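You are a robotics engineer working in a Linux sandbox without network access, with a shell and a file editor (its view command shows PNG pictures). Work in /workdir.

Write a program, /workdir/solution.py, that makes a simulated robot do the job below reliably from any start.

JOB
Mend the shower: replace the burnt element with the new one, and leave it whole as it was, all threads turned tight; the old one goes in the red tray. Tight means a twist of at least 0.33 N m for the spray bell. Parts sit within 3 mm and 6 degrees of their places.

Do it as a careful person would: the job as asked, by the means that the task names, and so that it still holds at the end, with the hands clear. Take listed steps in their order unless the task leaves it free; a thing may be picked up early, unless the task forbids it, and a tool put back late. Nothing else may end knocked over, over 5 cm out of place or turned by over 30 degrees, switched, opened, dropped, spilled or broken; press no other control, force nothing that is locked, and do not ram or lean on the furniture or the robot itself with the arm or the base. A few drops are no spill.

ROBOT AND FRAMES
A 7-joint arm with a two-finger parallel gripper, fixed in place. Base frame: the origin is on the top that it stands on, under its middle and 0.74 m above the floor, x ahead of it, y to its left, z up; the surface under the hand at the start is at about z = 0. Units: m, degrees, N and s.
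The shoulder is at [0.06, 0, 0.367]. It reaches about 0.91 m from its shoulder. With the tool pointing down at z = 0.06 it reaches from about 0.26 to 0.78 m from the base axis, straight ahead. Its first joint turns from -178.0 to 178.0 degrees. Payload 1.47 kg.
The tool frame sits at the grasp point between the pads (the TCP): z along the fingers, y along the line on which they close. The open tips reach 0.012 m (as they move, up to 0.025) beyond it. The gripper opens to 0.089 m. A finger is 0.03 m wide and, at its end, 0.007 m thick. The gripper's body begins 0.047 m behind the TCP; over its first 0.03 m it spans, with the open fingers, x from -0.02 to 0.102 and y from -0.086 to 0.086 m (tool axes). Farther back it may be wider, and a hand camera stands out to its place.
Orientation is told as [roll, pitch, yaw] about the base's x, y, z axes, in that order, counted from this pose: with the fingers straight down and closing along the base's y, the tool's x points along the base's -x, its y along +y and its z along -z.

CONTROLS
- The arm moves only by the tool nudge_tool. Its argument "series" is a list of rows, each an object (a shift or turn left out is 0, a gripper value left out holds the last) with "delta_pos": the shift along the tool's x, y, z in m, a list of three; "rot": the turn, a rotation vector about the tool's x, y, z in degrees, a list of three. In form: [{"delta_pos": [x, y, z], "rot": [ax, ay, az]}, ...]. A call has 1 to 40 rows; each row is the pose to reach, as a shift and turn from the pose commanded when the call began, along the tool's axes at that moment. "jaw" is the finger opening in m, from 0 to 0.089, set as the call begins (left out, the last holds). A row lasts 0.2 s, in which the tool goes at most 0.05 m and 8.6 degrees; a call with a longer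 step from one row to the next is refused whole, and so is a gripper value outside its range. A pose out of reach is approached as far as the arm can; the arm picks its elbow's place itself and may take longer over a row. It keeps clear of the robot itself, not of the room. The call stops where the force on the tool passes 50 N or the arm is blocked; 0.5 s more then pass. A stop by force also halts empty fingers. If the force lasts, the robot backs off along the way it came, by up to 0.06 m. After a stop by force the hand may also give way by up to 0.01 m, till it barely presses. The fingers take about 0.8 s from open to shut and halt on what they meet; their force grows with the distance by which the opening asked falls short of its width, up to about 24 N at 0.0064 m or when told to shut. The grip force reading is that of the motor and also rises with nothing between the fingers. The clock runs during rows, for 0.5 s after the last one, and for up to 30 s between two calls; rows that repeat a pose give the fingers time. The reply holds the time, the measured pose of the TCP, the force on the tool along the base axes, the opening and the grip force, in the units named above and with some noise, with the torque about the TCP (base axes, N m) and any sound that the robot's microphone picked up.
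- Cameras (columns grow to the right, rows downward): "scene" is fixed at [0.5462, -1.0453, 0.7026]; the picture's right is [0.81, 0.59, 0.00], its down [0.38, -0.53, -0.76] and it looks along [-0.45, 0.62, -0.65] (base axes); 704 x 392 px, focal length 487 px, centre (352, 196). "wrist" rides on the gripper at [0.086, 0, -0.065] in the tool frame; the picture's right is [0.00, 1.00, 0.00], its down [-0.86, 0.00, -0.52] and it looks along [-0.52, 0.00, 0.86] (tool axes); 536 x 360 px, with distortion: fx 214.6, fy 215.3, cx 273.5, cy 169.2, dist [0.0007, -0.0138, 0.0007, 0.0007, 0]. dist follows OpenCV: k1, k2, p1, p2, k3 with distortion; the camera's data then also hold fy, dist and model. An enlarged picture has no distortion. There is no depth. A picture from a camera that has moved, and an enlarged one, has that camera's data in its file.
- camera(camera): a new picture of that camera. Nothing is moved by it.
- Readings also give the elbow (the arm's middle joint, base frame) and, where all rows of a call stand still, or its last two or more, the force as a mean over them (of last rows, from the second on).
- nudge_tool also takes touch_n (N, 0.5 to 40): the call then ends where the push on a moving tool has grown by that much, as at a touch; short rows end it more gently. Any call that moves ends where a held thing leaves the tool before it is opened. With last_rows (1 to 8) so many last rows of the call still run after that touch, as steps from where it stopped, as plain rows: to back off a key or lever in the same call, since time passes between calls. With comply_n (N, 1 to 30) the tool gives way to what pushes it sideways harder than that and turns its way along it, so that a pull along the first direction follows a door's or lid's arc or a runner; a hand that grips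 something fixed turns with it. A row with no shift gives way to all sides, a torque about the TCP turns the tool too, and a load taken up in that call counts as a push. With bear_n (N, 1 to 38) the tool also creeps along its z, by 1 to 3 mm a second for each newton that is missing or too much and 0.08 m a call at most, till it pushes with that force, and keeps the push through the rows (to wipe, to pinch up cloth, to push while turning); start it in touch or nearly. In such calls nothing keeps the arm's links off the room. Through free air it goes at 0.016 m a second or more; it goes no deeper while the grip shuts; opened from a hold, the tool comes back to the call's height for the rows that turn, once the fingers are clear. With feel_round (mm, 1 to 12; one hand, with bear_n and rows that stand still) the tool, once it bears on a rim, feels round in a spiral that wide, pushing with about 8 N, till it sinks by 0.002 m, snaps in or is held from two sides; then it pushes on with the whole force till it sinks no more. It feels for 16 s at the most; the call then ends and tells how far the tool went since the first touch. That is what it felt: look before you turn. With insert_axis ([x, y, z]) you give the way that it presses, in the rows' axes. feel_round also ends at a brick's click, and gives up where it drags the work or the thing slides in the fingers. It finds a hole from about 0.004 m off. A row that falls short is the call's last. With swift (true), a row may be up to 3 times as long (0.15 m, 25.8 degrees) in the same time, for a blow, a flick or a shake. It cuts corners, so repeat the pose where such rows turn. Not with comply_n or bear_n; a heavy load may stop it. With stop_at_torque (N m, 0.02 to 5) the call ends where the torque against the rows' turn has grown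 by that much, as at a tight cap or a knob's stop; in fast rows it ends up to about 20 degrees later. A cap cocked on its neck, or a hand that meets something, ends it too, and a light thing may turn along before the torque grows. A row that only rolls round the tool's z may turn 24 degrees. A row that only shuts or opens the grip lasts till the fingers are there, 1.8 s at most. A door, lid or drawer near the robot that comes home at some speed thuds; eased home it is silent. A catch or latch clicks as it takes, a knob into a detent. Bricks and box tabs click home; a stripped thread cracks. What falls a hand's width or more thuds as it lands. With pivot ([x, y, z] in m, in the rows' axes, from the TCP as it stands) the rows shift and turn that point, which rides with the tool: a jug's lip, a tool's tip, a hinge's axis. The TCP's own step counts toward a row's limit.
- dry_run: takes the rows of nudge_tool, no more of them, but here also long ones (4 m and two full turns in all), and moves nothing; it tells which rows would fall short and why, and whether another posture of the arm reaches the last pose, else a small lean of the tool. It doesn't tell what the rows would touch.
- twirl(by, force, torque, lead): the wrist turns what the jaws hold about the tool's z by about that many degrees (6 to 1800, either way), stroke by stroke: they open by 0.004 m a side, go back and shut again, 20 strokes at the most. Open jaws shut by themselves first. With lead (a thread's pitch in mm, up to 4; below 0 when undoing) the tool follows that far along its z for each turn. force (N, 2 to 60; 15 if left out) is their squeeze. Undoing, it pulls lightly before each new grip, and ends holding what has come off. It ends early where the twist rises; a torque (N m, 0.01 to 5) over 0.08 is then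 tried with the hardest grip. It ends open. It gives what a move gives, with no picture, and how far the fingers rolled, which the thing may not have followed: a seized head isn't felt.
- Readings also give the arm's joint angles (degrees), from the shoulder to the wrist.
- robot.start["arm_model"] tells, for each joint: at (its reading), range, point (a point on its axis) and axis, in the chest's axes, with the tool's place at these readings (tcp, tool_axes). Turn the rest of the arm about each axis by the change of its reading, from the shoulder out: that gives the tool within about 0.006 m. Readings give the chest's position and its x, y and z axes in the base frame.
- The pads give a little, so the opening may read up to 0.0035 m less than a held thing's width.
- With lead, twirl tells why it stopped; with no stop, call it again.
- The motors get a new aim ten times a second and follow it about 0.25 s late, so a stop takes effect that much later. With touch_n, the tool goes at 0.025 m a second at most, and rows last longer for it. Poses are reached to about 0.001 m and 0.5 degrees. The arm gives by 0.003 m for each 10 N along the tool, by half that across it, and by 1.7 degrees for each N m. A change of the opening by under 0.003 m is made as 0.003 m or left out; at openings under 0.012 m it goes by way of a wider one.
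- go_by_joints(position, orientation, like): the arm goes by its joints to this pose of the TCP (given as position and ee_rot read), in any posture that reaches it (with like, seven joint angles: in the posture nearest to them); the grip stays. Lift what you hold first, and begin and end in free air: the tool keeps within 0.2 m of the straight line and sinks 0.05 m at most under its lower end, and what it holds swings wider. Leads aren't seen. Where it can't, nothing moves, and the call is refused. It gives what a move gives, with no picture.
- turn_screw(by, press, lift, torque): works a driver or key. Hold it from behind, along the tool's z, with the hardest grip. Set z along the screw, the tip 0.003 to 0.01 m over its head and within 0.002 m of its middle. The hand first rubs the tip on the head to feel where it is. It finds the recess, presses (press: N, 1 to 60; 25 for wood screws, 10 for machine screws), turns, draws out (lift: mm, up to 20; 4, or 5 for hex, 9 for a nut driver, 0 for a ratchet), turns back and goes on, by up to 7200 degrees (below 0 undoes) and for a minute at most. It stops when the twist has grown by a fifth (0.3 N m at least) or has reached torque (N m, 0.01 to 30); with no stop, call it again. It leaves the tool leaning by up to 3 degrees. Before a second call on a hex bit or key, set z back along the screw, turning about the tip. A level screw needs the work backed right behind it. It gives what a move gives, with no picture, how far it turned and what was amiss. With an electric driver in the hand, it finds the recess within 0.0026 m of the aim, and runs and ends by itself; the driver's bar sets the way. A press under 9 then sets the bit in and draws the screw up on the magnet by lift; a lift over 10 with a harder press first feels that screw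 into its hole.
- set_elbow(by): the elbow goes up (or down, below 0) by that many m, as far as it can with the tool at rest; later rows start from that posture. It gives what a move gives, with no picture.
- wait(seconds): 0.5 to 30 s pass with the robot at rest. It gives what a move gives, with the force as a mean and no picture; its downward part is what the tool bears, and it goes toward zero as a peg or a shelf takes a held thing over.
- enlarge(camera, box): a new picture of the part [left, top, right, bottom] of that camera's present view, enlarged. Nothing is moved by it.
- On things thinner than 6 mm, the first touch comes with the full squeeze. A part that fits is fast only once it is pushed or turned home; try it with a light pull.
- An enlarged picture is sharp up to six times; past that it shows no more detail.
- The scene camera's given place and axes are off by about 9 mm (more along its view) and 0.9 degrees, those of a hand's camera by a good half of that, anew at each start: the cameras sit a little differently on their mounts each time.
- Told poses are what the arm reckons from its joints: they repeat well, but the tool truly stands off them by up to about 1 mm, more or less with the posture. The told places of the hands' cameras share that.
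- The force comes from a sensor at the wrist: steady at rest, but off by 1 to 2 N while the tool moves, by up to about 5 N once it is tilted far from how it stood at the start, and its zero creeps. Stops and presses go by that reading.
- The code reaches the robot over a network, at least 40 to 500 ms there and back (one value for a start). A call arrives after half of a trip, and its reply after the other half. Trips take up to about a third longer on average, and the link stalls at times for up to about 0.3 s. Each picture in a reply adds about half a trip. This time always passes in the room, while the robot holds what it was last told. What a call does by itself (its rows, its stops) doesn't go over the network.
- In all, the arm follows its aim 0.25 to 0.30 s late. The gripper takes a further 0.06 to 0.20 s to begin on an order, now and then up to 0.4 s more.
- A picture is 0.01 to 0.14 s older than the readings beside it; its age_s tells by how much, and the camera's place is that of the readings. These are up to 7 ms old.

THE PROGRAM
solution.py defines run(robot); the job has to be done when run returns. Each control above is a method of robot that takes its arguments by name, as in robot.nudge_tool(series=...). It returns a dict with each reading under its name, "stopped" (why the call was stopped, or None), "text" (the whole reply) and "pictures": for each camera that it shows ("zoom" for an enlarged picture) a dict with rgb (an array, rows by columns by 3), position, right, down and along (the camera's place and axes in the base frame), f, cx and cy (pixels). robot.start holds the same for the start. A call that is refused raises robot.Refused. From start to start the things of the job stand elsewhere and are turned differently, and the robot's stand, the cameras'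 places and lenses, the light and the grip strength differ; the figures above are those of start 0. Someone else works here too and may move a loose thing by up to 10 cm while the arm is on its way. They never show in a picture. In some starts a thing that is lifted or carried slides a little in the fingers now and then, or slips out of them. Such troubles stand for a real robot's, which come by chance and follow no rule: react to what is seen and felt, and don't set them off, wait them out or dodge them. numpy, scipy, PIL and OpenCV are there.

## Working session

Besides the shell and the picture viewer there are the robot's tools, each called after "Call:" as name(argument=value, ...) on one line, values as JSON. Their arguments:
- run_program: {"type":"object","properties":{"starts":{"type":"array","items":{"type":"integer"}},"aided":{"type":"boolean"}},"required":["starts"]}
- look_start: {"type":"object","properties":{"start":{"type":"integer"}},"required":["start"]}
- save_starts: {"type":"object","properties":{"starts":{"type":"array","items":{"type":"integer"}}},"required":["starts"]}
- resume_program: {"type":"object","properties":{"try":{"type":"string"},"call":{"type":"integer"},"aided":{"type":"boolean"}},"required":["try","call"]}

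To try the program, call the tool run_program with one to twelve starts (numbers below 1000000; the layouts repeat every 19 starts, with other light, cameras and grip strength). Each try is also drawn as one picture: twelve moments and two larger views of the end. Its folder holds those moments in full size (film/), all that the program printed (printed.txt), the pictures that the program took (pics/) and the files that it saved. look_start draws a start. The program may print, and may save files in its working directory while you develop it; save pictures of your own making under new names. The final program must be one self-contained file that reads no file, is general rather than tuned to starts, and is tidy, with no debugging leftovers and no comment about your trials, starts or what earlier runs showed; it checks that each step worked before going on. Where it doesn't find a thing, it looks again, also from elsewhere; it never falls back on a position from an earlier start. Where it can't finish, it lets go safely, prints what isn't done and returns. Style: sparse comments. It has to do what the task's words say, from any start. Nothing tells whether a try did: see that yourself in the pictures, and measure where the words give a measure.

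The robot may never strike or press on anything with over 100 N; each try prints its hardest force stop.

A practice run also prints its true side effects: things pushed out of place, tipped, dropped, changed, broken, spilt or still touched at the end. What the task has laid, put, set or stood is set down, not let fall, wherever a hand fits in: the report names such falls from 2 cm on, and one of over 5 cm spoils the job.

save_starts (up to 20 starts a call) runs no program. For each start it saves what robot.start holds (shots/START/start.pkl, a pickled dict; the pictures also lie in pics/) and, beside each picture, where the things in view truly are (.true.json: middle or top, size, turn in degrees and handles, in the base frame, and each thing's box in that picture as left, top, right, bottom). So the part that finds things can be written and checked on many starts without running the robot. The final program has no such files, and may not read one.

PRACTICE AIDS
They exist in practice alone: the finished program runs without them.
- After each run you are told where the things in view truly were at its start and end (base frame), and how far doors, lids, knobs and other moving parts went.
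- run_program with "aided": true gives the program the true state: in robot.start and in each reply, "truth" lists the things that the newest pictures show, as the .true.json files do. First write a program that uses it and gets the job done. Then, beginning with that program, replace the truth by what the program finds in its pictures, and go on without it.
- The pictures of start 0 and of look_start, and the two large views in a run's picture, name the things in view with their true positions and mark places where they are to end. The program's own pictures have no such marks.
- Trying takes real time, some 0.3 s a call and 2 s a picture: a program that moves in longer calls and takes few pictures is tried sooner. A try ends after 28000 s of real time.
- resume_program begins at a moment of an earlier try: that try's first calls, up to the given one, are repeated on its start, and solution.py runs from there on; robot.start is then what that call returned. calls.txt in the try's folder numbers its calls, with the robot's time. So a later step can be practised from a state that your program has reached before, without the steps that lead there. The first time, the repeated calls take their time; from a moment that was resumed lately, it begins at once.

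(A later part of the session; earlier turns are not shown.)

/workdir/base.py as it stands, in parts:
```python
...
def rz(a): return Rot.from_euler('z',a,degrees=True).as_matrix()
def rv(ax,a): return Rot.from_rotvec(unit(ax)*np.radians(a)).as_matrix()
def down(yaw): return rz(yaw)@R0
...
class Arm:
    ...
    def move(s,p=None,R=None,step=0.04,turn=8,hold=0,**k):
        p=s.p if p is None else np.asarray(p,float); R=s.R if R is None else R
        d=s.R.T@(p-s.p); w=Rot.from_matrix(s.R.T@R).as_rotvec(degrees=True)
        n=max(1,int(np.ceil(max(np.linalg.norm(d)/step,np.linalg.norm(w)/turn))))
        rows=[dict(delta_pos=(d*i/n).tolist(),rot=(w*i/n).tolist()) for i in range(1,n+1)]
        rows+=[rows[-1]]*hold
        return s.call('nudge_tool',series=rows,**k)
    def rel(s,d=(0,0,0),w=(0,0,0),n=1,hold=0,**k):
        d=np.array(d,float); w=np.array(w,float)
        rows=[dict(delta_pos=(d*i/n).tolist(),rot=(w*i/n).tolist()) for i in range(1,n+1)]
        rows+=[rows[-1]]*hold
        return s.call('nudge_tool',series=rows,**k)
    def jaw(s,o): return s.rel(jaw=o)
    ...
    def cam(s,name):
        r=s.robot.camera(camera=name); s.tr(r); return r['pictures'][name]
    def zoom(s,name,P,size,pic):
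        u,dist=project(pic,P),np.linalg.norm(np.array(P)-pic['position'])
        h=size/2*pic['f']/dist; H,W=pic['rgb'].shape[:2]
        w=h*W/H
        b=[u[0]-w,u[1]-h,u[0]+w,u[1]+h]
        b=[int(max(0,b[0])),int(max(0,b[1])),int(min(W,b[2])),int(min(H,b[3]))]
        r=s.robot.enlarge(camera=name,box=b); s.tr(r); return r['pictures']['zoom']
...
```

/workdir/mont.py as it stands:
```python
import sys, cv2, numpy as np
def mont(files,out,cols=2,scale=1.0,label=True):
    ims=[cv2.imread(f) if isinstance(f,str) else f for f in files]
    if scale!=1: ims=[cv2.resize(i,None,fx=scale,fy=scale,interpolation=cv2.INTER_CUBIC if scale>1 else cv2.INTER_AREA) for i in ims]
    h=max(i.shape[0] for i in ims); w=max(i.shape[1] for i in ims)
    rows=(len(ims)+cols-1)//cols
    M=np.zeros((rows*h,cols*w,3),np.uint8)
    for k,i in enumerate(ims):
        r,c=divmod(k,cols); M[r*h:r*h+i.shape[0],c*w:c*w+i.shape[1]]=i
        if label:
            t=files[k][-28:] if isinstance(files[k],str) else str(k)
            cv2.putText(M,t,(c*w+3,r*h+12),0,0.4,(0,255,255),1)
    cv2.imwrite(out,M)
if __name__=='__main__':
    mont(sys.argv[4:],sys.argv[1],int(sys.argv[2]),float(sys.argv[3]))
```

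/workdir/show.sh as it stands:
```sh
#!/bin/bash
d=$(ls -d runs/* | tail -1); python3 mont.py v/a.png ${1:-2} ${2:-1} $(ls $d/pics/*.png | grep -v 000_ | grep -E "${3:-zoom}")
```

Call:
resume_program(try="005_start0", call=30, aided=true)

```text
start 0: the program ran to its end; ended at 156 s after 31 calls; force stops 0; side effects: none; picture: runs/006_start0/film.png
truly, at the start (base frame, m): new element middle [0.128, -0.567, 0.015], turned -64.0 degrees; spray bell middle [0.219, -0.488, 0.105], turned -45.0 degrees; scrap tray top [0.301, -0.647, 0.004], turned 48.0 degrees
truly, at the end (base frame, m): heating chamber cover middle [0.191, -0.621, 0.028], turned -45.0 degrees; new element middle [0.128, -0.567, 0.015], turned -64.0 degrees; spray bell middle [0.081, -0.42, 0.043], turned -127.0 degrees; burnt element middle [0.219, -0.488, 0.086], turned -45.0 degrees; scrap tray top [0.301, -0.647, 0.004], turned 48.0 degrees; red tray middle [0.301, -0.647, 0.011], turned 48.0 degrees; shower leaflet middle [0.427, -0.304, 0.133], turned -38.0 degrees
 [-0.32, -0.21, -0.21]']
nudge_tool t 138.7 p [0.2188, -0.4876, 0.1337] [0.1, 0.0, 19.9] F [-0.5, -0.2, -0.2] T [0.02, -0.09, -0.02] o 0.0455 23.6 j7 92.5 stop  ['mean force: [-0.33, -0.24, -0.3]']
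nudge_tool t 142.2 p [0.2184, -0.488, 0.2038] [0.0, 0.0, 19.9] F [-0.6, -0.5, -0.1] T [0.09, -0.1, -0.02] o 0.0455 24.0 j7 91.5 stop  []
{'name': 'heating chamber cover', 'centre': [0.219, -0.488, 0.178], 'size': [0.046, 0.046, 0.056], 'yaw': -45.0, 'tilt': 0, 'foot_top_z': [0.15, 0.206]}
nudge_tool t 144.0 p [0.1901, -0.6199, 0.2022] [0.1, -0.1, 19.9] F [-0.5, -0.1, -0.2] T [0.02, -0.09, -0.01] o 0.0455 23.7 j7 84.9 stop  []
nudge_tool t 145.5 p [0.1899, -0.6208, 0.0707] [0.0, 0.0, 19.9] F [-0.4, -0.4, 0.1] T [0.06, -0.07, -0.01] o 0.0455 23.7 j7 85.8 stop  []
nudge_tool t 147.5 p [0.1902, -0.6205, 0.0533] [0.0, -0.1, 19.9] F [-0.2, -0.6, 0.3] T [0.1, -0.07, -0.02] o 0.0455 23.7 j7 86.6 stop stopped in row 7: the force on the tool changed by as much a []
nudge_tool t 148.7 p [0.19, -0.6204, 0.0533] [0.0, -0.1, 19.8] F [-0.4, -0.3, 0.5] T [0.06, -0.06, -0.02] o 0.0699 0.0 j7 86.6 stop  ['mean force: [-0.27, -0.36, 0.26]']
nudge_tool t 150.2 p [0.1899, -0.6189, 0.1794] [0.1, 0.0, 19.9] F [-0.2, -0.4, -0.3] T [0.07, -0.03, -0.01] o 0.0699 0.1 j7 85.9 stop  []
nudge_tool t 151.8 p [0.2188, -0.488, 0.1607] [0.0, 0.0, 19.8] F [-0.4, -0.7, 0.2] T [0.12, -0.06, -0.01] o 0.0699 0.0 j7 91.7 stop  []
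nudge_tool t 155.6 p [0.2193, -0.4885, 0.1402] [0.1, 0.0, 110.3] F [-0.1, -0.2, 0.3] T [0.02, -0.03, -0.01] o 0.0699 0.1 j7 10.1 stop  []
{'name': 'heating chamber cover', 'centre': [0.191, -0.621, 0.028], 'size': [0.046, 0.046, 0.056], 'yaw': -45.0, 'tilt': 0, 'foot_top_z': [0.0, 0.056]}
{'name': 'new element', 'centre': [0.128, -0.567, 0.015], 'size': [0.032, 0.032, 0.048], 'yaw': -64.0, 'tilt': 95, 'foot_top_z': [-0.003, 0.033]}
{'name': 'spray bell', 'centre': [0.081, -0.42, 0.043], 'size': [0.101, 0.101, 0.086], 'yaw': -127.0, 'tilt': 0, 'foot_top_z': [0.0, 0.086]}
{'name': 'scrap tray', 'top': [0.301, -0.647, 0.004], 'size': [0.114, 0.094], 'yaw': 48.0}
{'name': 'red tray', 'centre': [0.301, -0.647, 0.011], 'size': [0.12, 0.1, 0.022], 'yaw': 48.0, 'tilt': 0, 'foot_top_z': [0.0, 0.022]}
{'name': 'shower leaflet', 'centre': [0.427, -0.304, 0.133], 'size': [0.42, 0.193, 0.265], 'yaw': -38.0, 'tilt': 0, 'foot_top_z': [0.0, 0.265]}
{'name': 'burnt element', 'centre': [0.219, -0.488, 0.086], 'size': [0.032, 0.032, 0.048], 'yaw': -45.0, 'tilt': 0, 'foot_top_z': [0.062, 0.11]}
```

```bash
cd /workdir; cut -c1-150 runs/006_start0/printed.txt | head -14; ./show.sh 2 1 "zoom|wrist"
```

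```text
nudge_tool t 119.8 p [0.2188, -0.4876, 0.1145] [0.0, 0.0, 19.8] F [-0.3, -0.1, -0.1] T [0.02, -0.05, -0.01] o 0.0888 0.2 j7 93.1 stop  ['mean force: [
nudge_tool t 121.1 p [0.2187, -0.4877, 0.1155] [0.0, 0.0, 19.8] F [-0.2, 0.1, -0.1] T [0.0, -0.05, -0.01] o 0.0888 0.2 j7 93.1 stop  ['mean force: [-0
nudge_tool t 123.3 p [0.2187, -0.4877, 0.1154] [0.1, 0.0, 19.9] F [-0.4, 0.0, -0.1] T [0.01, -0.06, -0.01] o 0.0455 23.6 j7 93.1 stop  ['mean force: [
nudge_tool t 124.6 p [0.2185, -0.4876, 0.1172] [0.1, 0.0, 19.9] F [-0.6, 0.1, -0.2] T [-0.01, -0.09, -0.01] o 0.0455 24.0 j7 93.0 stop  ['mean force: 
nudge_tool t 125.9 p [0.2186, -0.4875, 0.1181] [0.1, 0.0, 19.9] F [-0.4, -0.2, -0.2] T [0.03, -0.06, -0.02] o 0.0455 23.9 j7 93.0 stop  ['mean force: 
nudge_tool t 127.1 p [0.2188, -0.4877, 0.1198] [0.1, 0.0, 19.9] F [-0.2, -0.2, -0.2] T [0.04, -0.03, -0.02] o 0.0455 23.6 j7 93.0 stop  ['mean force: 
nudge_tool t 128.4 p [0.2188, -0.4879, 0.1217] [0.0, 0.0, 19.9] F [-0.5, 0.1, -0.4] T [-0.01, -0.07, -0.02] o 0.0455 24.2 j7 92.9 stop  ['mean force: 
nudge_tool t 129.6 p [0.219, -0.4877, 0.1227] [0.1, 0.0, 19.9] F [-0.6, -0.2, -0.4] T [0.04, -0.1, 0.0] o 0.0455 24.0 j7 92.9 stop  ['mean force: [-0.
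nudge_tool t 130.9 p [0.2187, -0.4876, 0.1247] [0.0, 0.0, 19.9] F [-0.4, 0.1, -0.3] T [0.0, -0.07, -0.02] o 0.0455 23.5 j7 92.8 stop  ['mean force: [-
nudge_tool t 132.2 p [0.2188, -0.4878, 0.1264] [0.0, 0.0, 19.8] F [-0.1, -0.3, -0.2] T [0.04, -0.03, -0.02] o 0.0455 23.6 j7 92.8 stop  ['mean force: 
nudge_tool t 133.5 p [0.2188, -0.4879, 0.1271] [0.0, 0.0, 19.8] F [-0.2, -0.4, -0.4] T [0.05, -0.04, -0.02] o 0.0455 24.0 j7 92.7 stop  ['mean force: 
nudge_tool t 134.7 p [0.2187, -0.4876, 0.1291] [0.1, 0.0, 19.9] F [-0.4, 0.0, -0.4] T [0.01, -0.08, -0.01] o 0.0455 23.4 j7 92.7 stop  ['mean force: [
nudge_tool t 136.0 p [0.2188, -0.4878, 0.1299] [0.1, 0.0, 19.9] F [-0.5, -0.1, -0.2] T [0.02, -0.09, -0.01] o 0.0455 24.0 j7 92.7 stop  ['mean force: 
nudge_tool t 137.3 p [0.2188, -0.4877, 0.132] [0.1, 0.0, 19.8] F [-0.3, -0.4, -0.1] T [0.06, -0.06, -0.01] o 0.0455 24.0 j7 92.6 stop  ['mean force: [
```

View /workdir/v/a.png

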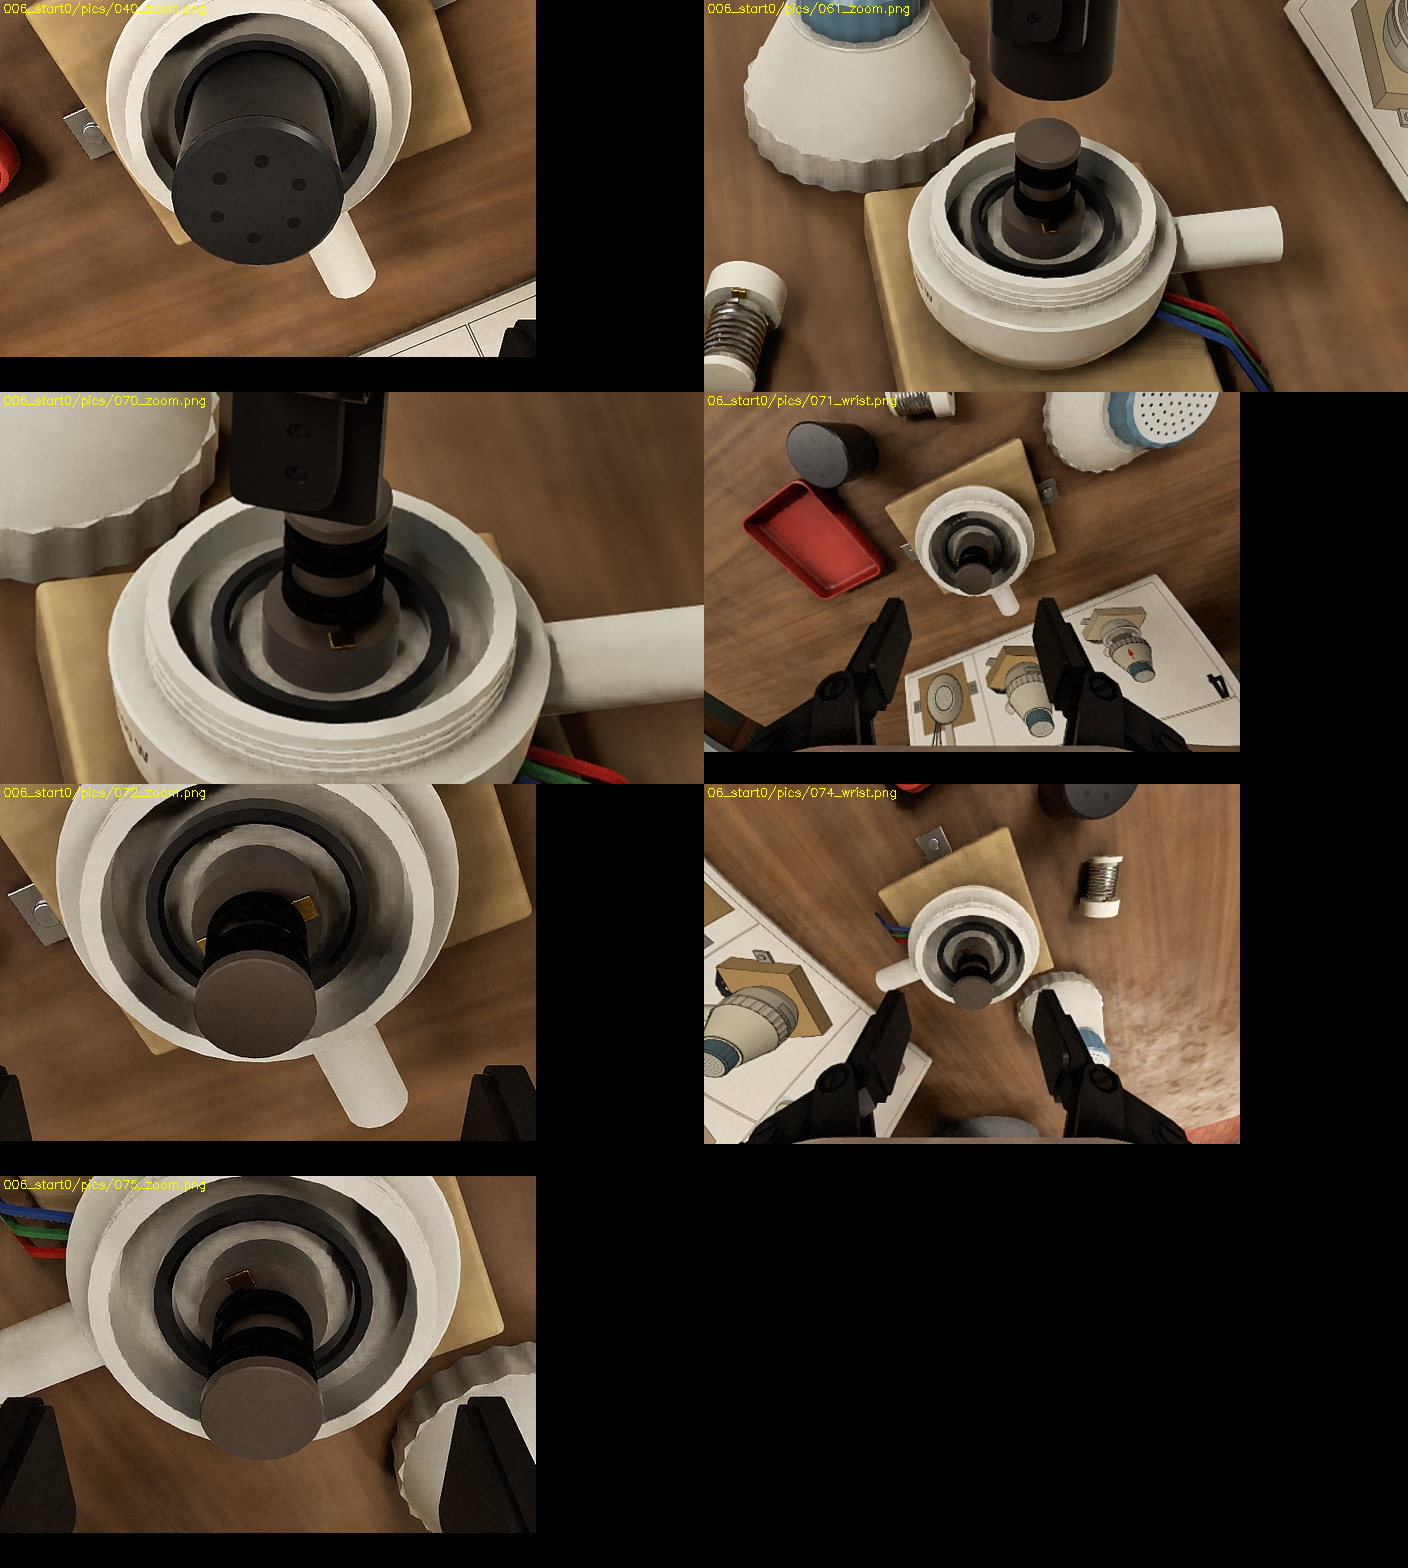

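```bash
cd /workdir; cat > exp.py <<'E'
def run(robot):
    a=Arm(robot)
    B=np.array([0.219,-0.488,0.07])
    a.move([0.2188,-0.4878,0.14],down(45),hold=2)
    a.move([0.2188,-0.4878,0.110],hold=2,step=0.015)
    a.jaw(0)
    w=a.cam('wrist'); a.zoom('wrist',B+[0,0,.025],0.07,w)
    for i in range(10):
        r=a.rel(d=[0,0,-0.002],n=1,hold=2)
        if r['wrist_force'][2]<-30: return
        if i>4 and r['wrist_force'][2]>-1: break
    a.move(a.p+[0,0,0.06],step=0.01,touch_n=8)
    w=a.cam('scene'); a.zoom('scene',B,0.09,w)
    print(a.truth['burnt element'])
    P=[0.301,-0.647]
    a.move(P+[a.p[2]],down(20))
    a.move(P+[0.07])
    a.move(P+[0.04],step=0.004,touch_n=3)
    a.jaw(0.05)
    a.move(P+[0.16])
    a.move([B[0],B[1],0.13],down(20),jaw=0.089)
    w=a.cam('wrist'); a.zoom('wrist',B,0.06,w)
    a.move([B[0],B[1],0.13],down(110))
    w=a.cam('wrist'); a.zoom('wrist',B,0.06,w)
    E=np.array(a.truth['new element']['centre'])
    a.move([E[0],E[1],0.13],down(116))
    a.move([E[0],E[1],0.09])
    w=a.cam('wrist'); a.zoom('wrist',E,0.06,w)
    a.move([E[0],E[1],0.13])
    a.move([E[0],E[1],0.13],down(-64))
    a.move([E[0],E[1],0.09])
    w=a.cam('wrist'); a.zoom('wrist',E,0.06,w)
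    for t in a.truth.values(): print(t)
E
cat base.py exp.py > solution.py; tail -1 runs/006_start0/calls.txt
```

```text
61 155.9 s enlarge
```

Call:
resume_program(try="006_start0", call=61, aided=true)

```text
start 0: the program ran to its end; ended at 199 s after 34 calls; force stops 0; side effects: none; picture: runs/007_start0/film.png
truly, at the start (base frame, m): new element middle [0.128, -0.567, 0.015], turned -64.0 degrees; spray bell middle [0.219, -0.488, 0.105], turned -45.0 degrees; scrap tray top [0.301, -0.647, 0.004], turned 48.0 degrees
truly, at the end (base frame, m): heating chamber cover middle [0.191, -0.621, 0.028], turned -45.0 degrees; new element middle [0.128, -0.567, 0.015], turned -64.0 degrees; spray bell middle [0.081, -0.42, 0.043], turned -127.0 degrees; burnt element middle [0.303, -0.647, 0.028], turned -70.0 degrees; scrap tray top [0.301, -0.647, 0.004], turned 48.0 degrees; red tray middle [0.301, -0.647, 0.011], turned 48.0 degrees; shower leaflet middle [0.427, -0.304, 0.133], turned -38.0 degrees
.2, -0.5] T [0.06, -0.06, -0.03] o 0.0244 23.8 j7 93.9 stop  []
nudge_tool t 179.4 p [0.3014, -0.6471, 0.0517] [-0.1, -0.1, 20.3] F [-0.1, -0.2, 0.5] T [0.03, -0.04, -0.01] o 0.0244 23.8 j7 93.7 stop stopped in row 7: the force on the tool changed by as much a []
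nudge_tool t 181.4 p [0.3014, -0.647, 0.0505] [-0.1, -0.1, 20.3] F [-0.3, -0.4, -0.1] T [0.07, -0.07, -0.01] o 0.0503 0.1 j7 93.7 stop  ['mean force: [-0.2, -0.35, 0.12]']
nudge_tool t 182.9 p [0.3015, -0.6463, 0.1609] [-0.2, -0.1, 20.3] F [0.0, -0.6, 0.3] T [0.1, -0.01, -0.03] o 0.0503 0.1 j7 92.9 stop  []
nudge_tool t 184.6 p [0.2187, -0.4876, 0.1299] [-0.1, 0.0, 19.8] F [-0.4, -0.5, 0.2] T [0.08, -0.06, -0.01] o 0.0888 0.0 j7 92.2 stop  []
nudge_tool t 188.1 p [0.2191, -0.4887, 0.1301] [0.0, -0.1, 109.9] F [-0.3, -0.4, 0.2] T [0.06, -0.05, -0.02] o 0.0888 0.1 j7 11.4 stop  []
nudge_tool t 189.9 p [0.129, -0.5669, 0.1297] [-0.1, -0.2, 116.1] F [0.1, -0.5, -0.1] T [0.07, -0.02, -0.02] o 0.0888 0.1 j7 -5.9 stop  []
nudge_tool t 190.9 p [0.1281, -0.5669, 0.0897] [0.0, -0.2, 116.0] F [-0.3, -0.2, 0.2] T [0.03, -0.07, -0.02] o 0.0888 0.0 j7 -4.8 stop  []
nudge_tool t 192.4 p [0.1273, -0.5667, 0.131] [0.1, -0.1, 116.0] F [-0.2, -0.4, -0.1] T [0.05, -0.03, -0.03] o 0.0888 0.1 j7 -6.5 stop  []
nudge_tool t 197.6 p [0.1281, -0.5673, 0.1296] [0.2, 0.0, -63.7] F [-0.3, -0.5, 0.1] T [0.08, -0.06, -0.02] o 0.0888 0.1 j7 -169.6 stop  []
nudge_tool t 198.5 p [0.1286, -0.5666, 0.0898] [0.2, 0.0, -63.9] F [0.0, -0.5, -0.1] T [0.06, -0.02, 0.0] o 0.0888 0.1 j7 -167.4 stop  []
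{'name': 'heating chamber cover', 'centre': [0.191, -0.621, 0.028], 'size': [0.046, 0.046, 0.056], 'yaw': -45.0, 'tilt': 0, 'foot_top_z': [0.0, 0.056]}
{'name': 'new element', 'centre': [0.128, -0.567, 0.015], 'size': [0.032, 0.032, 0.048], 'yaw': -64.0, 'tilt': 95, 'foot_top_z': [-0.003, 0.033]}
{'name': 'spray bell', 'centre': [0.081, -0.42, 0.043], 'size': [0.101, 0.101, 0.086], 'yaw': -127.0, 'tilt': 0, 'foot_top_z': [0.0, 0.086]}
{'name': 'burnt element', 'centre': [0.303, -0.647, 0.028], 'size': [0.032, 0.032, 0.048], 'yaw': -70.0, 'tilt': 0, 'foot_top_z': [0.004, 0.052]}
{'name': 'scrap tray', 'top': [0.301, -0.647, 0.004], 'size': [0.114, 0.094], 'yaw': 48.0}
{'name': 'red tray', 'centre': [0.301, -0.647, 0.011], 'size': [0.12, 0.1, 0.022], 'yaw': 48.0, 'tilt': 0, 'foot_top_z': [0.0, 0.022]}
{'name': 'shower leaflet', 'centre': [0.427, -0.304, 0.133], 'size': [0.42, 0.193, 0.265], 'yaw': -38.0, 'tilt': 0, 'foot_top_z': [0.0, 0.265]}
```

```bash
cd /workdir; cut -c1-190 runs/007_start0/printed.txt | head -16; ./show.sh 3 1 "zoom"
```

```text
nudge_tool t 158.8 p [0.2191, -0.4877, 0.1404] [0.0, -0.1, 44.8] F [-0.1, -0.3, -0.1] T [0.04, -0.03, -0.02] o 0.0699 0.1 j7 69.0 stop  ['mean force: [-0.13, -0.36, -0.01]']
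nudge_tool t 160.5 p [0.2185, -0.4879, 0.1101] [0.0, -0.1, 44.9] F [-0.5, -0.2, -0.2] T [0.04, -0.09, -0.03] o 0.0699 0.1 j7 70.6 stop  ['mean force: [-0.2, -0.34, 0.0]']
nudge_tool t 162.0 p [0.2182, -0.4876, 0.1101] [0.1, -0.1, 44.9] F [-1.1, 0.9, 0.6] T [0.06, -0.01, -0.02] o 0.0244 24.1 j7 70.6 stop  ['mean force: [-0.56, 0.32, 0.45]']
nudge_tool t 163.6 p [0.2182, -0.4875, 0.1102] [0.0, -0.1, 44.9] F [0.4, -1.4, -5.3] T [-0.03, 0.03, -0.03] o 0.0244 23.8 j7 70.6 stop  ['mean force: [-0.07, -1.65, -4.61]']
nudge_tool t 164.8 p [0.2185, -0.4883, 0.1138] [0.0, -0.1, 44.9] F [-0.3, -0.2, -0.2] T [0.06, -0.04, -0.01] o 0.0244 23.7 j7 70.4 stop  ['mean force: [-0.48, 0.15, 0.01]', 'heard: pop']
nudge_tool t 166.1 p [0.2185, -0.4883, 0.1154] [0.0, -0.1, 44.9] F [0.1, -0.3, -0.2] T [0.05, 0.0, -0.01] o 0.0244 24.0 j7 70.4 stop  ['mean force: [-0.26, -0.39, -0.19]']
nudge_tool t 167.4 p [0.2185, -0.4884, 0.1171] [0.0, -0.1, 44.9] F [-0.4, -0.3, -0.6] T [0.04, -0.07, -0.01] o 0.0244 24.6 j7 70.3 stop  ['mean force: [-0.17, -0.28, -0.28]']
nudge_tool t 168.7 p [0.2184, -0.4882, 0.1199] [0.0, -0.1, 44.9] F [-0.4, -0.2, -0.5] T [0.05, -0.08, -0.02] o 0.0244 24.4 j7 70.2 stop  ['mean force: [-0.23, -0.31, -0.34]']
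nudge_tool t 169.9 p [0.2184, -0.4883, 0.1218] [0.0, -0.1, 44.9] F [-0.6, -0.6, -0.2] T [0.1, -0.12, -0.02] o 0.0244 24.0 j7 70.1 stop  ['mean force: [-0.35, -0.31, -0.44]']
nudge_tool t 173.0 p [0.2182, -0.4878, 0.1821] [0.0, -0.1, 44.9] F [-0.2, -0.5, -0.2] T [0.08, -0.04, -0.02] o 0.0244 24.2 j7 67.7 stop  []
{'name': 'burnt element', 'centre': [0.219, -0.488, 0.158], 'size': [0.032, 0.032, 0.048], 'yaw': -45.0, 'tilt': 0, 'foot_top_z': [0.134, 0.182]}
nudge_tool t 175.8 p [0.3007, -0.6475, 0.1827] [-0.4, -0.2, 20.3] F [0.0, -0.2, -0.4] T [0.04, -0.01, -0.02] o 0.0244 24.0 j7 92.8 stop  []
nudge_tool t 177.3 p [0.3008, -0.6462, 0.0689] [-0.1, -0.1, 20.3] F [-0.2, -0.2, -0.5] T [0.06, -0.06, -0.03] o 0.0244 23.8 j7 93.9 stop  []
nudge_tool t 179.4 p [0.3014, -0.6471, 0.0517] [-0.1, -0.1, 20.3] F [-0.1, -0.2, 0.5] T [0.03, -0.04, -0.01] o 0.0244 23.8 j7 93.7 stop stopped in row 7: the force on the tool changed by as 
nudge_tool t 181.4 p [0.3014, -0.647, 0.0505] [-0.1, -0.1, 20.3] F [-0.3, -0.4, -0.1] T [0.07, -0.07, -0.01] o 0.0503 0.1 j7 93.7 stop  ['mean force: [-0.2, -0.35, 0.12]']
nudge_tool t 182.9 p [0.3015, -0.6463, 0.1609] [-0.2, -0.1, 20.3] F [0.0, -0.6, 0.3] T [0.1, -0.01, -0.03] o 0.0503 0.1 j7 92.9 stop  []
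```

View /workdir/v/a.png

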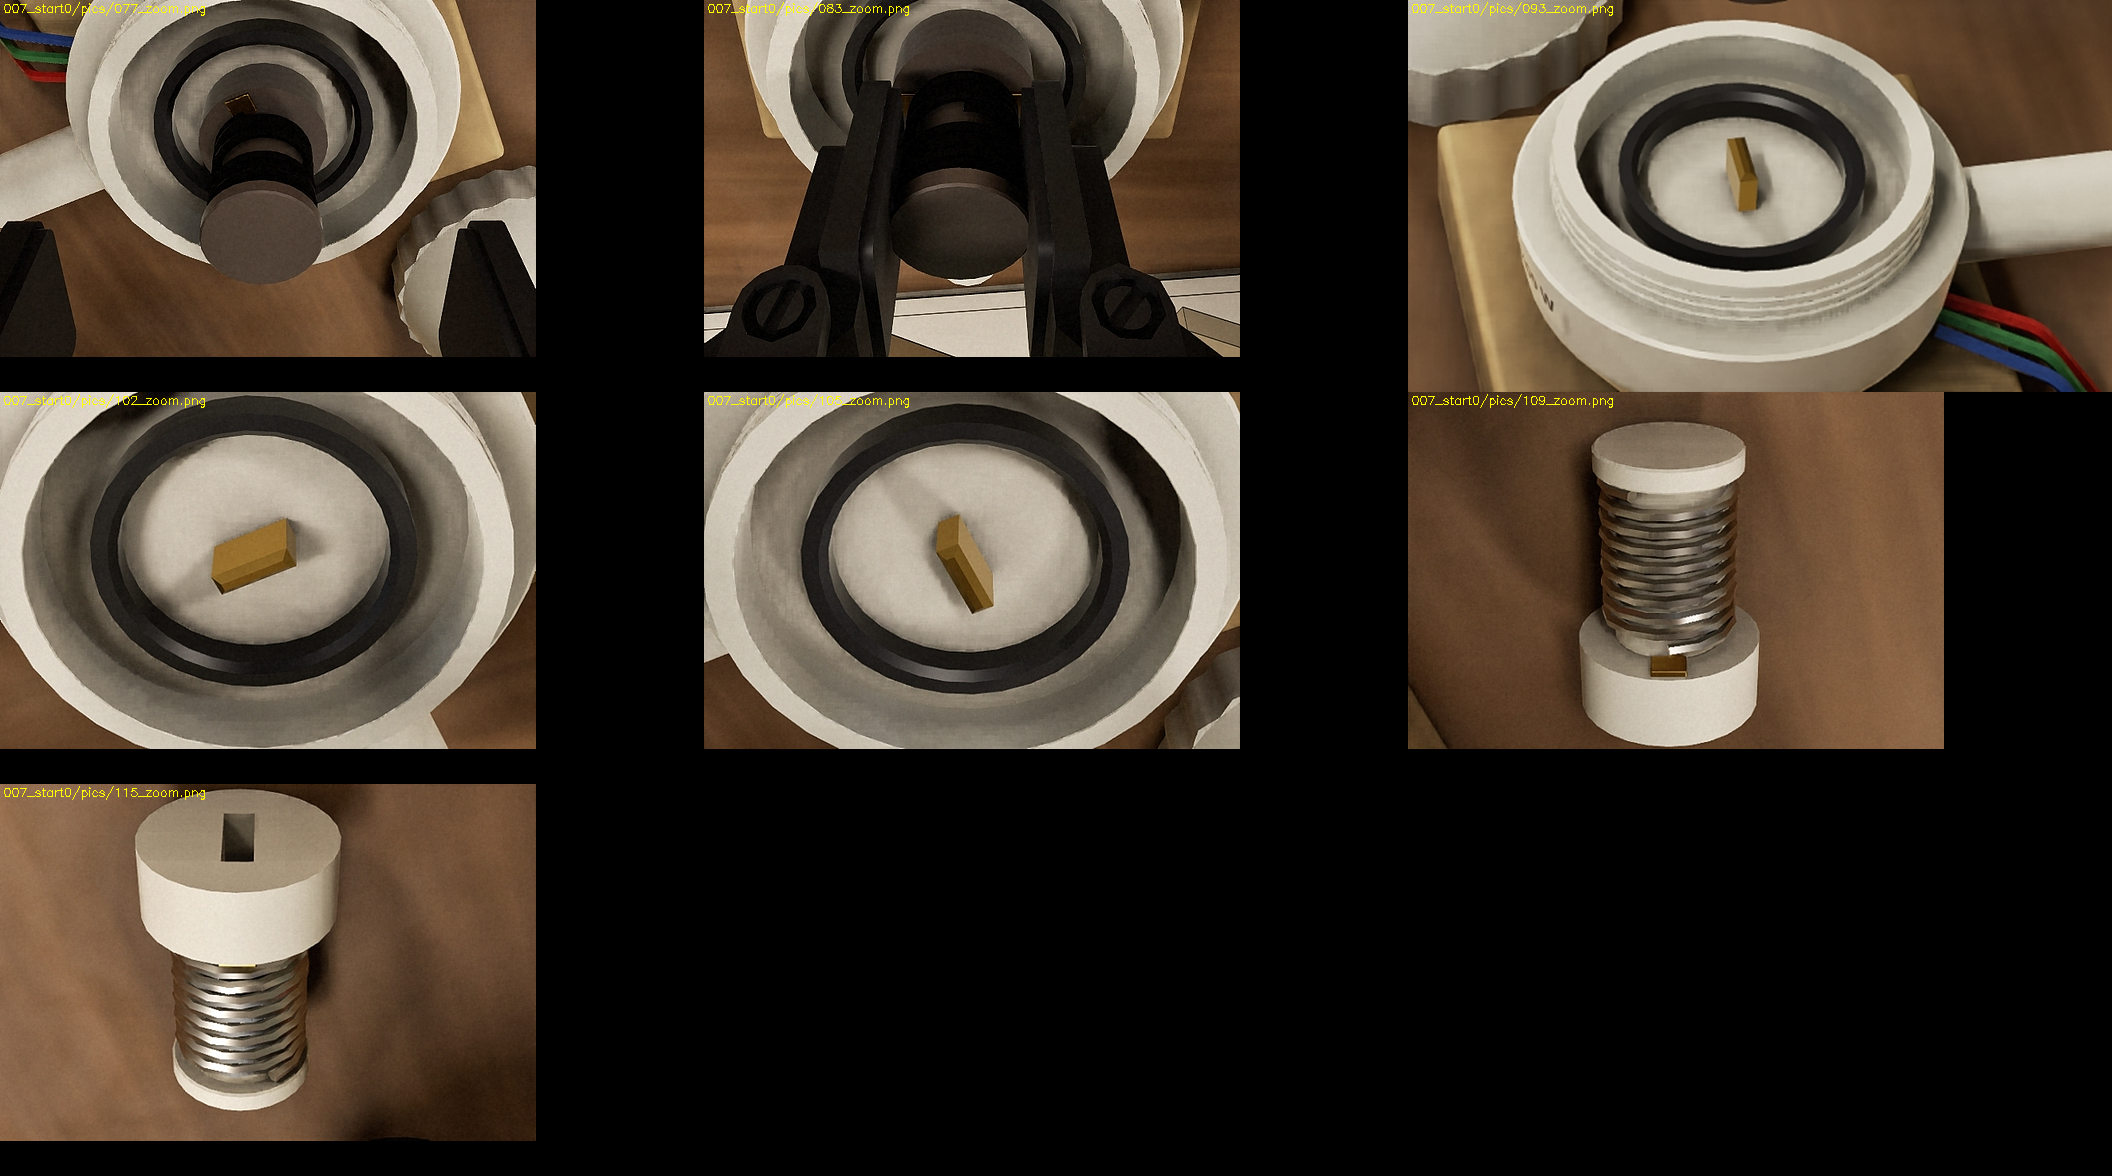

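```bash
cd /workdir; cat > exp.py <<'E'
def run(robot):
    a=Arm(robot)
    B=np.array([0.219,-0.488,0.07])
    E=np.array([0.128,-0.567,0.015]); ax=rz(-64)@[1,0,0]
    G=E+ax*0.009
    a.move([G[0],G[1],0.10],down(26),jaw=0.05)
    a.move([G[0],G[1],0.10],down(116))
    a.move([G[0],G[1],0.031],step=0.015,touch_n=4)
    a.jaw(0)
    a.move([G[0],G[1],0.06])
    P=np.array([-0.03,-0.56,0.06])
    a.move(P)
    a.move(P,down(0))
    a.move([P[0],P[1],0.02],step=0.004,touch_n=2)
    a.jaw(0.05)
    a.move(P+[0,0,.03])
    a.cam('wrist'); t=a.truth['new element']; print(t)
    E=np.array(t['centre']); ax=rz(t['yaw'])@[1,0,0]; side=np.cross([0,0,1],ax)
    R=rv(side,50)@down(t['yaw'])
    if (R[:,0][2]<0): R=R@rz(180)
    print(R)
    tip=E+ax*0.003; tip[2]=0.0135
    G=tip-R[:,2]*0.0235
    w=Rot.from_matrix(a.R.T@R).as_rotvec(degrees=True)
    print(robot.dry_run(series=[dict(delta_pos=(a.R.T@(G-a.p)).tolist(),rot=w.tolist())]))
    a.move(G+[0,0,.06],R)
    w=a.cam('wrist'); a.zoom('wrist',E,0.08,w)
    a.move(G,step=0.01,touch_n=4)
    a.jaw(0)
    w=a.cam('wrist'); a.zoom('wrist',E,0.08,w)
    w=a.cam('scene'); a.zoom('scene',E+[0,0,.05],0.25,w)
    a.move(G+[0,0,.06])
    R2=rv(side,-95)@R
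    a.move(G+[0,0,.06],R2)
    print(a.r['joint angles'])
    w=a.cam('scene'); a.zoom('scene',E+[0,0,.05],0.25,w)
    print(a.truth['new element'])
E
cat base.py exp.py > solution.py; tail -1 runs/007_start0/calls.txt
```

```text
95 198.8 s enlarge
```

Call:
resume_program(try="007_start0", call=95, aided=true)

```text
start 0: the program ran to its end; ended at 220 s after 25 calls; force stops 0; side effects: shower element is still touched; picture: runs/008_start0/film.png
truly, at the start (base frame, m): new element middle [0.128, -0.567, 0.015], turned -64.0 degrees; spray bell middle [0.219, -0.488, 0.105], turned -45.0 degrees; scrap tray top [0.301, -0.647, 0.004], turned 48.0 degrees
truly, at the end (base frame, m): heating chamber cover middle [0.191, -0.621, 0.028], turned -45.0 degrees; new element middle [0.134, -0.565, 0.074], turned 43.0 degrees; spray bell middle [0.081, -0.42, 0.043], turned -127.0 degrees; burnt element middle [0.303, -0.647, 0.028], turned -70.0 degrees; scrap tray top [0.301, -0.647, 0.004], turned 48.0 degrees; red tray middle [0.301, -0.647, 0.011], turned 48.0 degrees; shower leaflet middle [0.427, -0.304, 0.133], turned -38.0 degrees
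1: joint 7 at its end (1 is at the shoulder); short by 0.044 m and 64.0 degrees; another posture of the arm reaches the last pose)', 'would fall short': 'row 1 (row 1: joint 7 at its end (1 is at the shoulder); short by 0.044 m and 64.0 degrees; another posture of the arm reaches the last pose)', 'truth': [{'name': 'heating chamber cover', 'centre': [0.191, -0.621, 0.028], 'size': [0.046, 0.046, 0.056], 'yaw': -45.0, 'tilt': 0, 'foot_top_z': [0.0, 0.056]}, {'name': 'new element', 'centre': [0.123, -0.575, 0.015], 'size': [0.032, 0.032, 0.048], 'yaw': -2.0, 'tilt': 96, 'foot_top_z': [-0.005, 0.035]}, {'name': 'spray bell', 'centre': [0.081, -0.42, 0.043], 'size': [0.101, 0.101, 0.086], 'yaw': -127.0, 'tilt': 0, 'foot_top_z': [0.0, 0.086]}, {'name': 'burnt element', 'centre': [0.303, -0.647, 0.028], 'size': [0.032, 0.032, 0.048], 'yaw': -70.0, 'tilt': 0, 'foot_top_z': [0.004, 0.052]}, {'name': 'scrap tray', 'top': [0.301, -0.647, 0.004], 'size': [0.114, 0.094], 'yaw': 48.0}, {'name': 'red tray', 'centre': [0.301, -0.647, 0.011], 'size': [0.12, 0.1, 0.022], 'yaw': 48.0, 'tilt': 0, 'foot_top_z': [0.0, 0.022]}, {'name': 'shower leaflet', 'centre': [0.427, -0.304, 0.133], 'size': [0.42, 0.193, 0.265], 'yaw': -38.0, 'tilt': 0, 'foot_top_z': [0.0, 0.265]}], 'pictures': {}}
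nudge_tool t 213.0 p [0.1131, -0.573, 0.0603] [-1.6, -0.2, -47.8] F [-0.5, -0.2, -0.1] T [0.03, -0.09, -0.01] o 0.0496 0.0 j7 -175.2 stop  ['out of reach, approached as far as the arm can: row 1 (row 1: joint 7 at its end (1 is at the shoulder); short by 0.005 m and 7.0 degrees)']
nudge_tool t 215.8 p [0.1443, -0.5756, 0.0291] [-1.4, -0.2, -47.7] F [-1.3, -0.3, 0.2] T [0.06, -0.17, 0.02] o 0.0496 0.1 j7 -173.0 stop  []
nudge_tool t 217.1 p [0.1447, -0.5754, 0.0289] [-1.3, -0.2, -47.7] F [-0.4, -0.2, 0.4] T [0.05, -0.08, -0.02] o 0.0248 24.1 j7 -173.1 stop  ['mean force: [-0.6, -0.36, 0.54]']
nudge_tool t 218.9 p [0.1442, -0.5757, 0.0891] [-1.4, 0.1, -47.7] F [-0.5, -0.5, -0.4] T [0.06, -0.08, -0.03] o 0.0248 24.1 j7 -173.0 stop  []
nudge_tool t 219.8 p [0.1442, -0.5756, 0.089] [-0.7, -2.2, -45.7] F [-0.3, -0.4, -0.6] T [0.06, -0.06, -0.02] o 0.0248 24.3 j7 -175.3 stop  ['out of reach, approached as far as the arm can: row 1 (row 1: joint 7 at its end (1 is at the shoulder); short by 0.0 m and 5.0 degrees)']
[-138.0, 88.2, 83.6, 97.0, -89.9, 81.4, -175.3]
{'name': 'new element', 'centre': [0.134, -0.565, 0.074], 'size': [0.032, 0.032, 0.048], 'yaw': 43.0, 'tilt': 94, 'foot_top_z': [0.05, 0.098]}
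```

```bash
cd /workdir; cut -c1-190 runs/008_start0/printed.txt | head -12; ./show.sh 3 0.9 "zoom"
```

```text
nudge_tool t 200.4 p [0.1277, -0.5676, 0.0932] [-0.6, -0.2, -46.6] F [0.1, -0.3, 0.0] T [0.04, -0.01, -0.03] o 0.05 0.2 j7 -175.4 stop  ['out of reach, approached as far as the arm can: row 
nudge_tool t 201.3 p [0.1283, -0.5671, 0.0932] [-0.6, -0.3, -46.7] F [0.0, -0.3, 0.1] T [0.05, -0.01, -0.03] o 0.05 0.2 j7 -175.2 stop  ['out of reach, approached as far as the arm can: row 
nudge_tool t 204.2 p [0.1309, -0.5738, 0.039] [-0.6, -0.2, -46.8] F [-0.7, -0.3, -0.1] T [0.06, -0.12, -0.02] o 0.05 0.0 j7 -175.5 stop  ['out of reach, approached as far as the arm can: row
nudge_tool t 206.0 p [0.131, -0.5738, 0.0392] [-0.6, -0.3, -46.8] F [-0.3, 0.0, 0.1] T [-0.02, -0.07, -0.02] o 0.0237 23.5 j7 -175.4 stop  ['mean force: [-0.27, -0.16, 0.33]']
nudge_tool t 206.8 p [0.1324, -0.5744, 0.0599] [-0.6, -0.3, -46.8] F [-0.3, -0.3, -0.5] T [0.05, -0.08, -0.02] o 0.0237 23.3 j7 -175.4 stop  []
nudge_tool t 207.7 p [0.1222, -0.5736, 0.0602] [-1.1, -0.3, -47.2] F [-0.4, -0.1, -0.2] T [0.02, -0.06, -0.02] o 0.0237 23.1 j7 -175.4 stop  ['out of reach, approached as far as the arm can:
nudge_tool t 208.6 p [0.1217, -0.5739, 0.0604] [-1.1, -0.3, -47.3] F [-0.3, -0.4, -0.3] T [0.05, -0.04, -0.02] o 0.0237 23.5 j7 -175.4 stop  ['out of reach, approached as far as the arm can:
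nudge_tool t 209.7 p [0.1174, -0.5728, 0.0593] [-1.1, -0.3, -47.3] F [0.0, -0.3, -0.2] T [0.04, -0.01, -0.02] o 0.0237 24.1 j7 -175.7 stop  ['out of reach, approached as far as the arm can: 
nudge_tool t 211.0 p [0.1174, -0.5728, 0.0594] [-1.1, -0.3, -47.8] F [-0.2, -0.4, -0.1] T [0.06, -0.05, -0.01] o 0.0496 0.1 j7 -175.2 stop  ['mean force: [-0.19, -0.33, -0.15]']
nudge_tool t 211.9 p [0.1146, -0.5734, 0.0603] [-1.1, -0.3, -47.8] F [-0.5, -0.3, -0.2] T [0.04, -0.09, -0.02] o 0.0496 0.1 j7 -175.4 stop  ['out of reach, approached as far as the arm can: 
{'name': 'new element', 'centre': [0.123, -0.575, 0.015], 'size': [0.032, 0.032, 0.048], 'yaw': -2.0, 'tilt': 96, 'foot_top_z': [-0.005, 0.035]}
[[-6.42396041e-01  3.48994967e-02 -7.65577790e-01]
```

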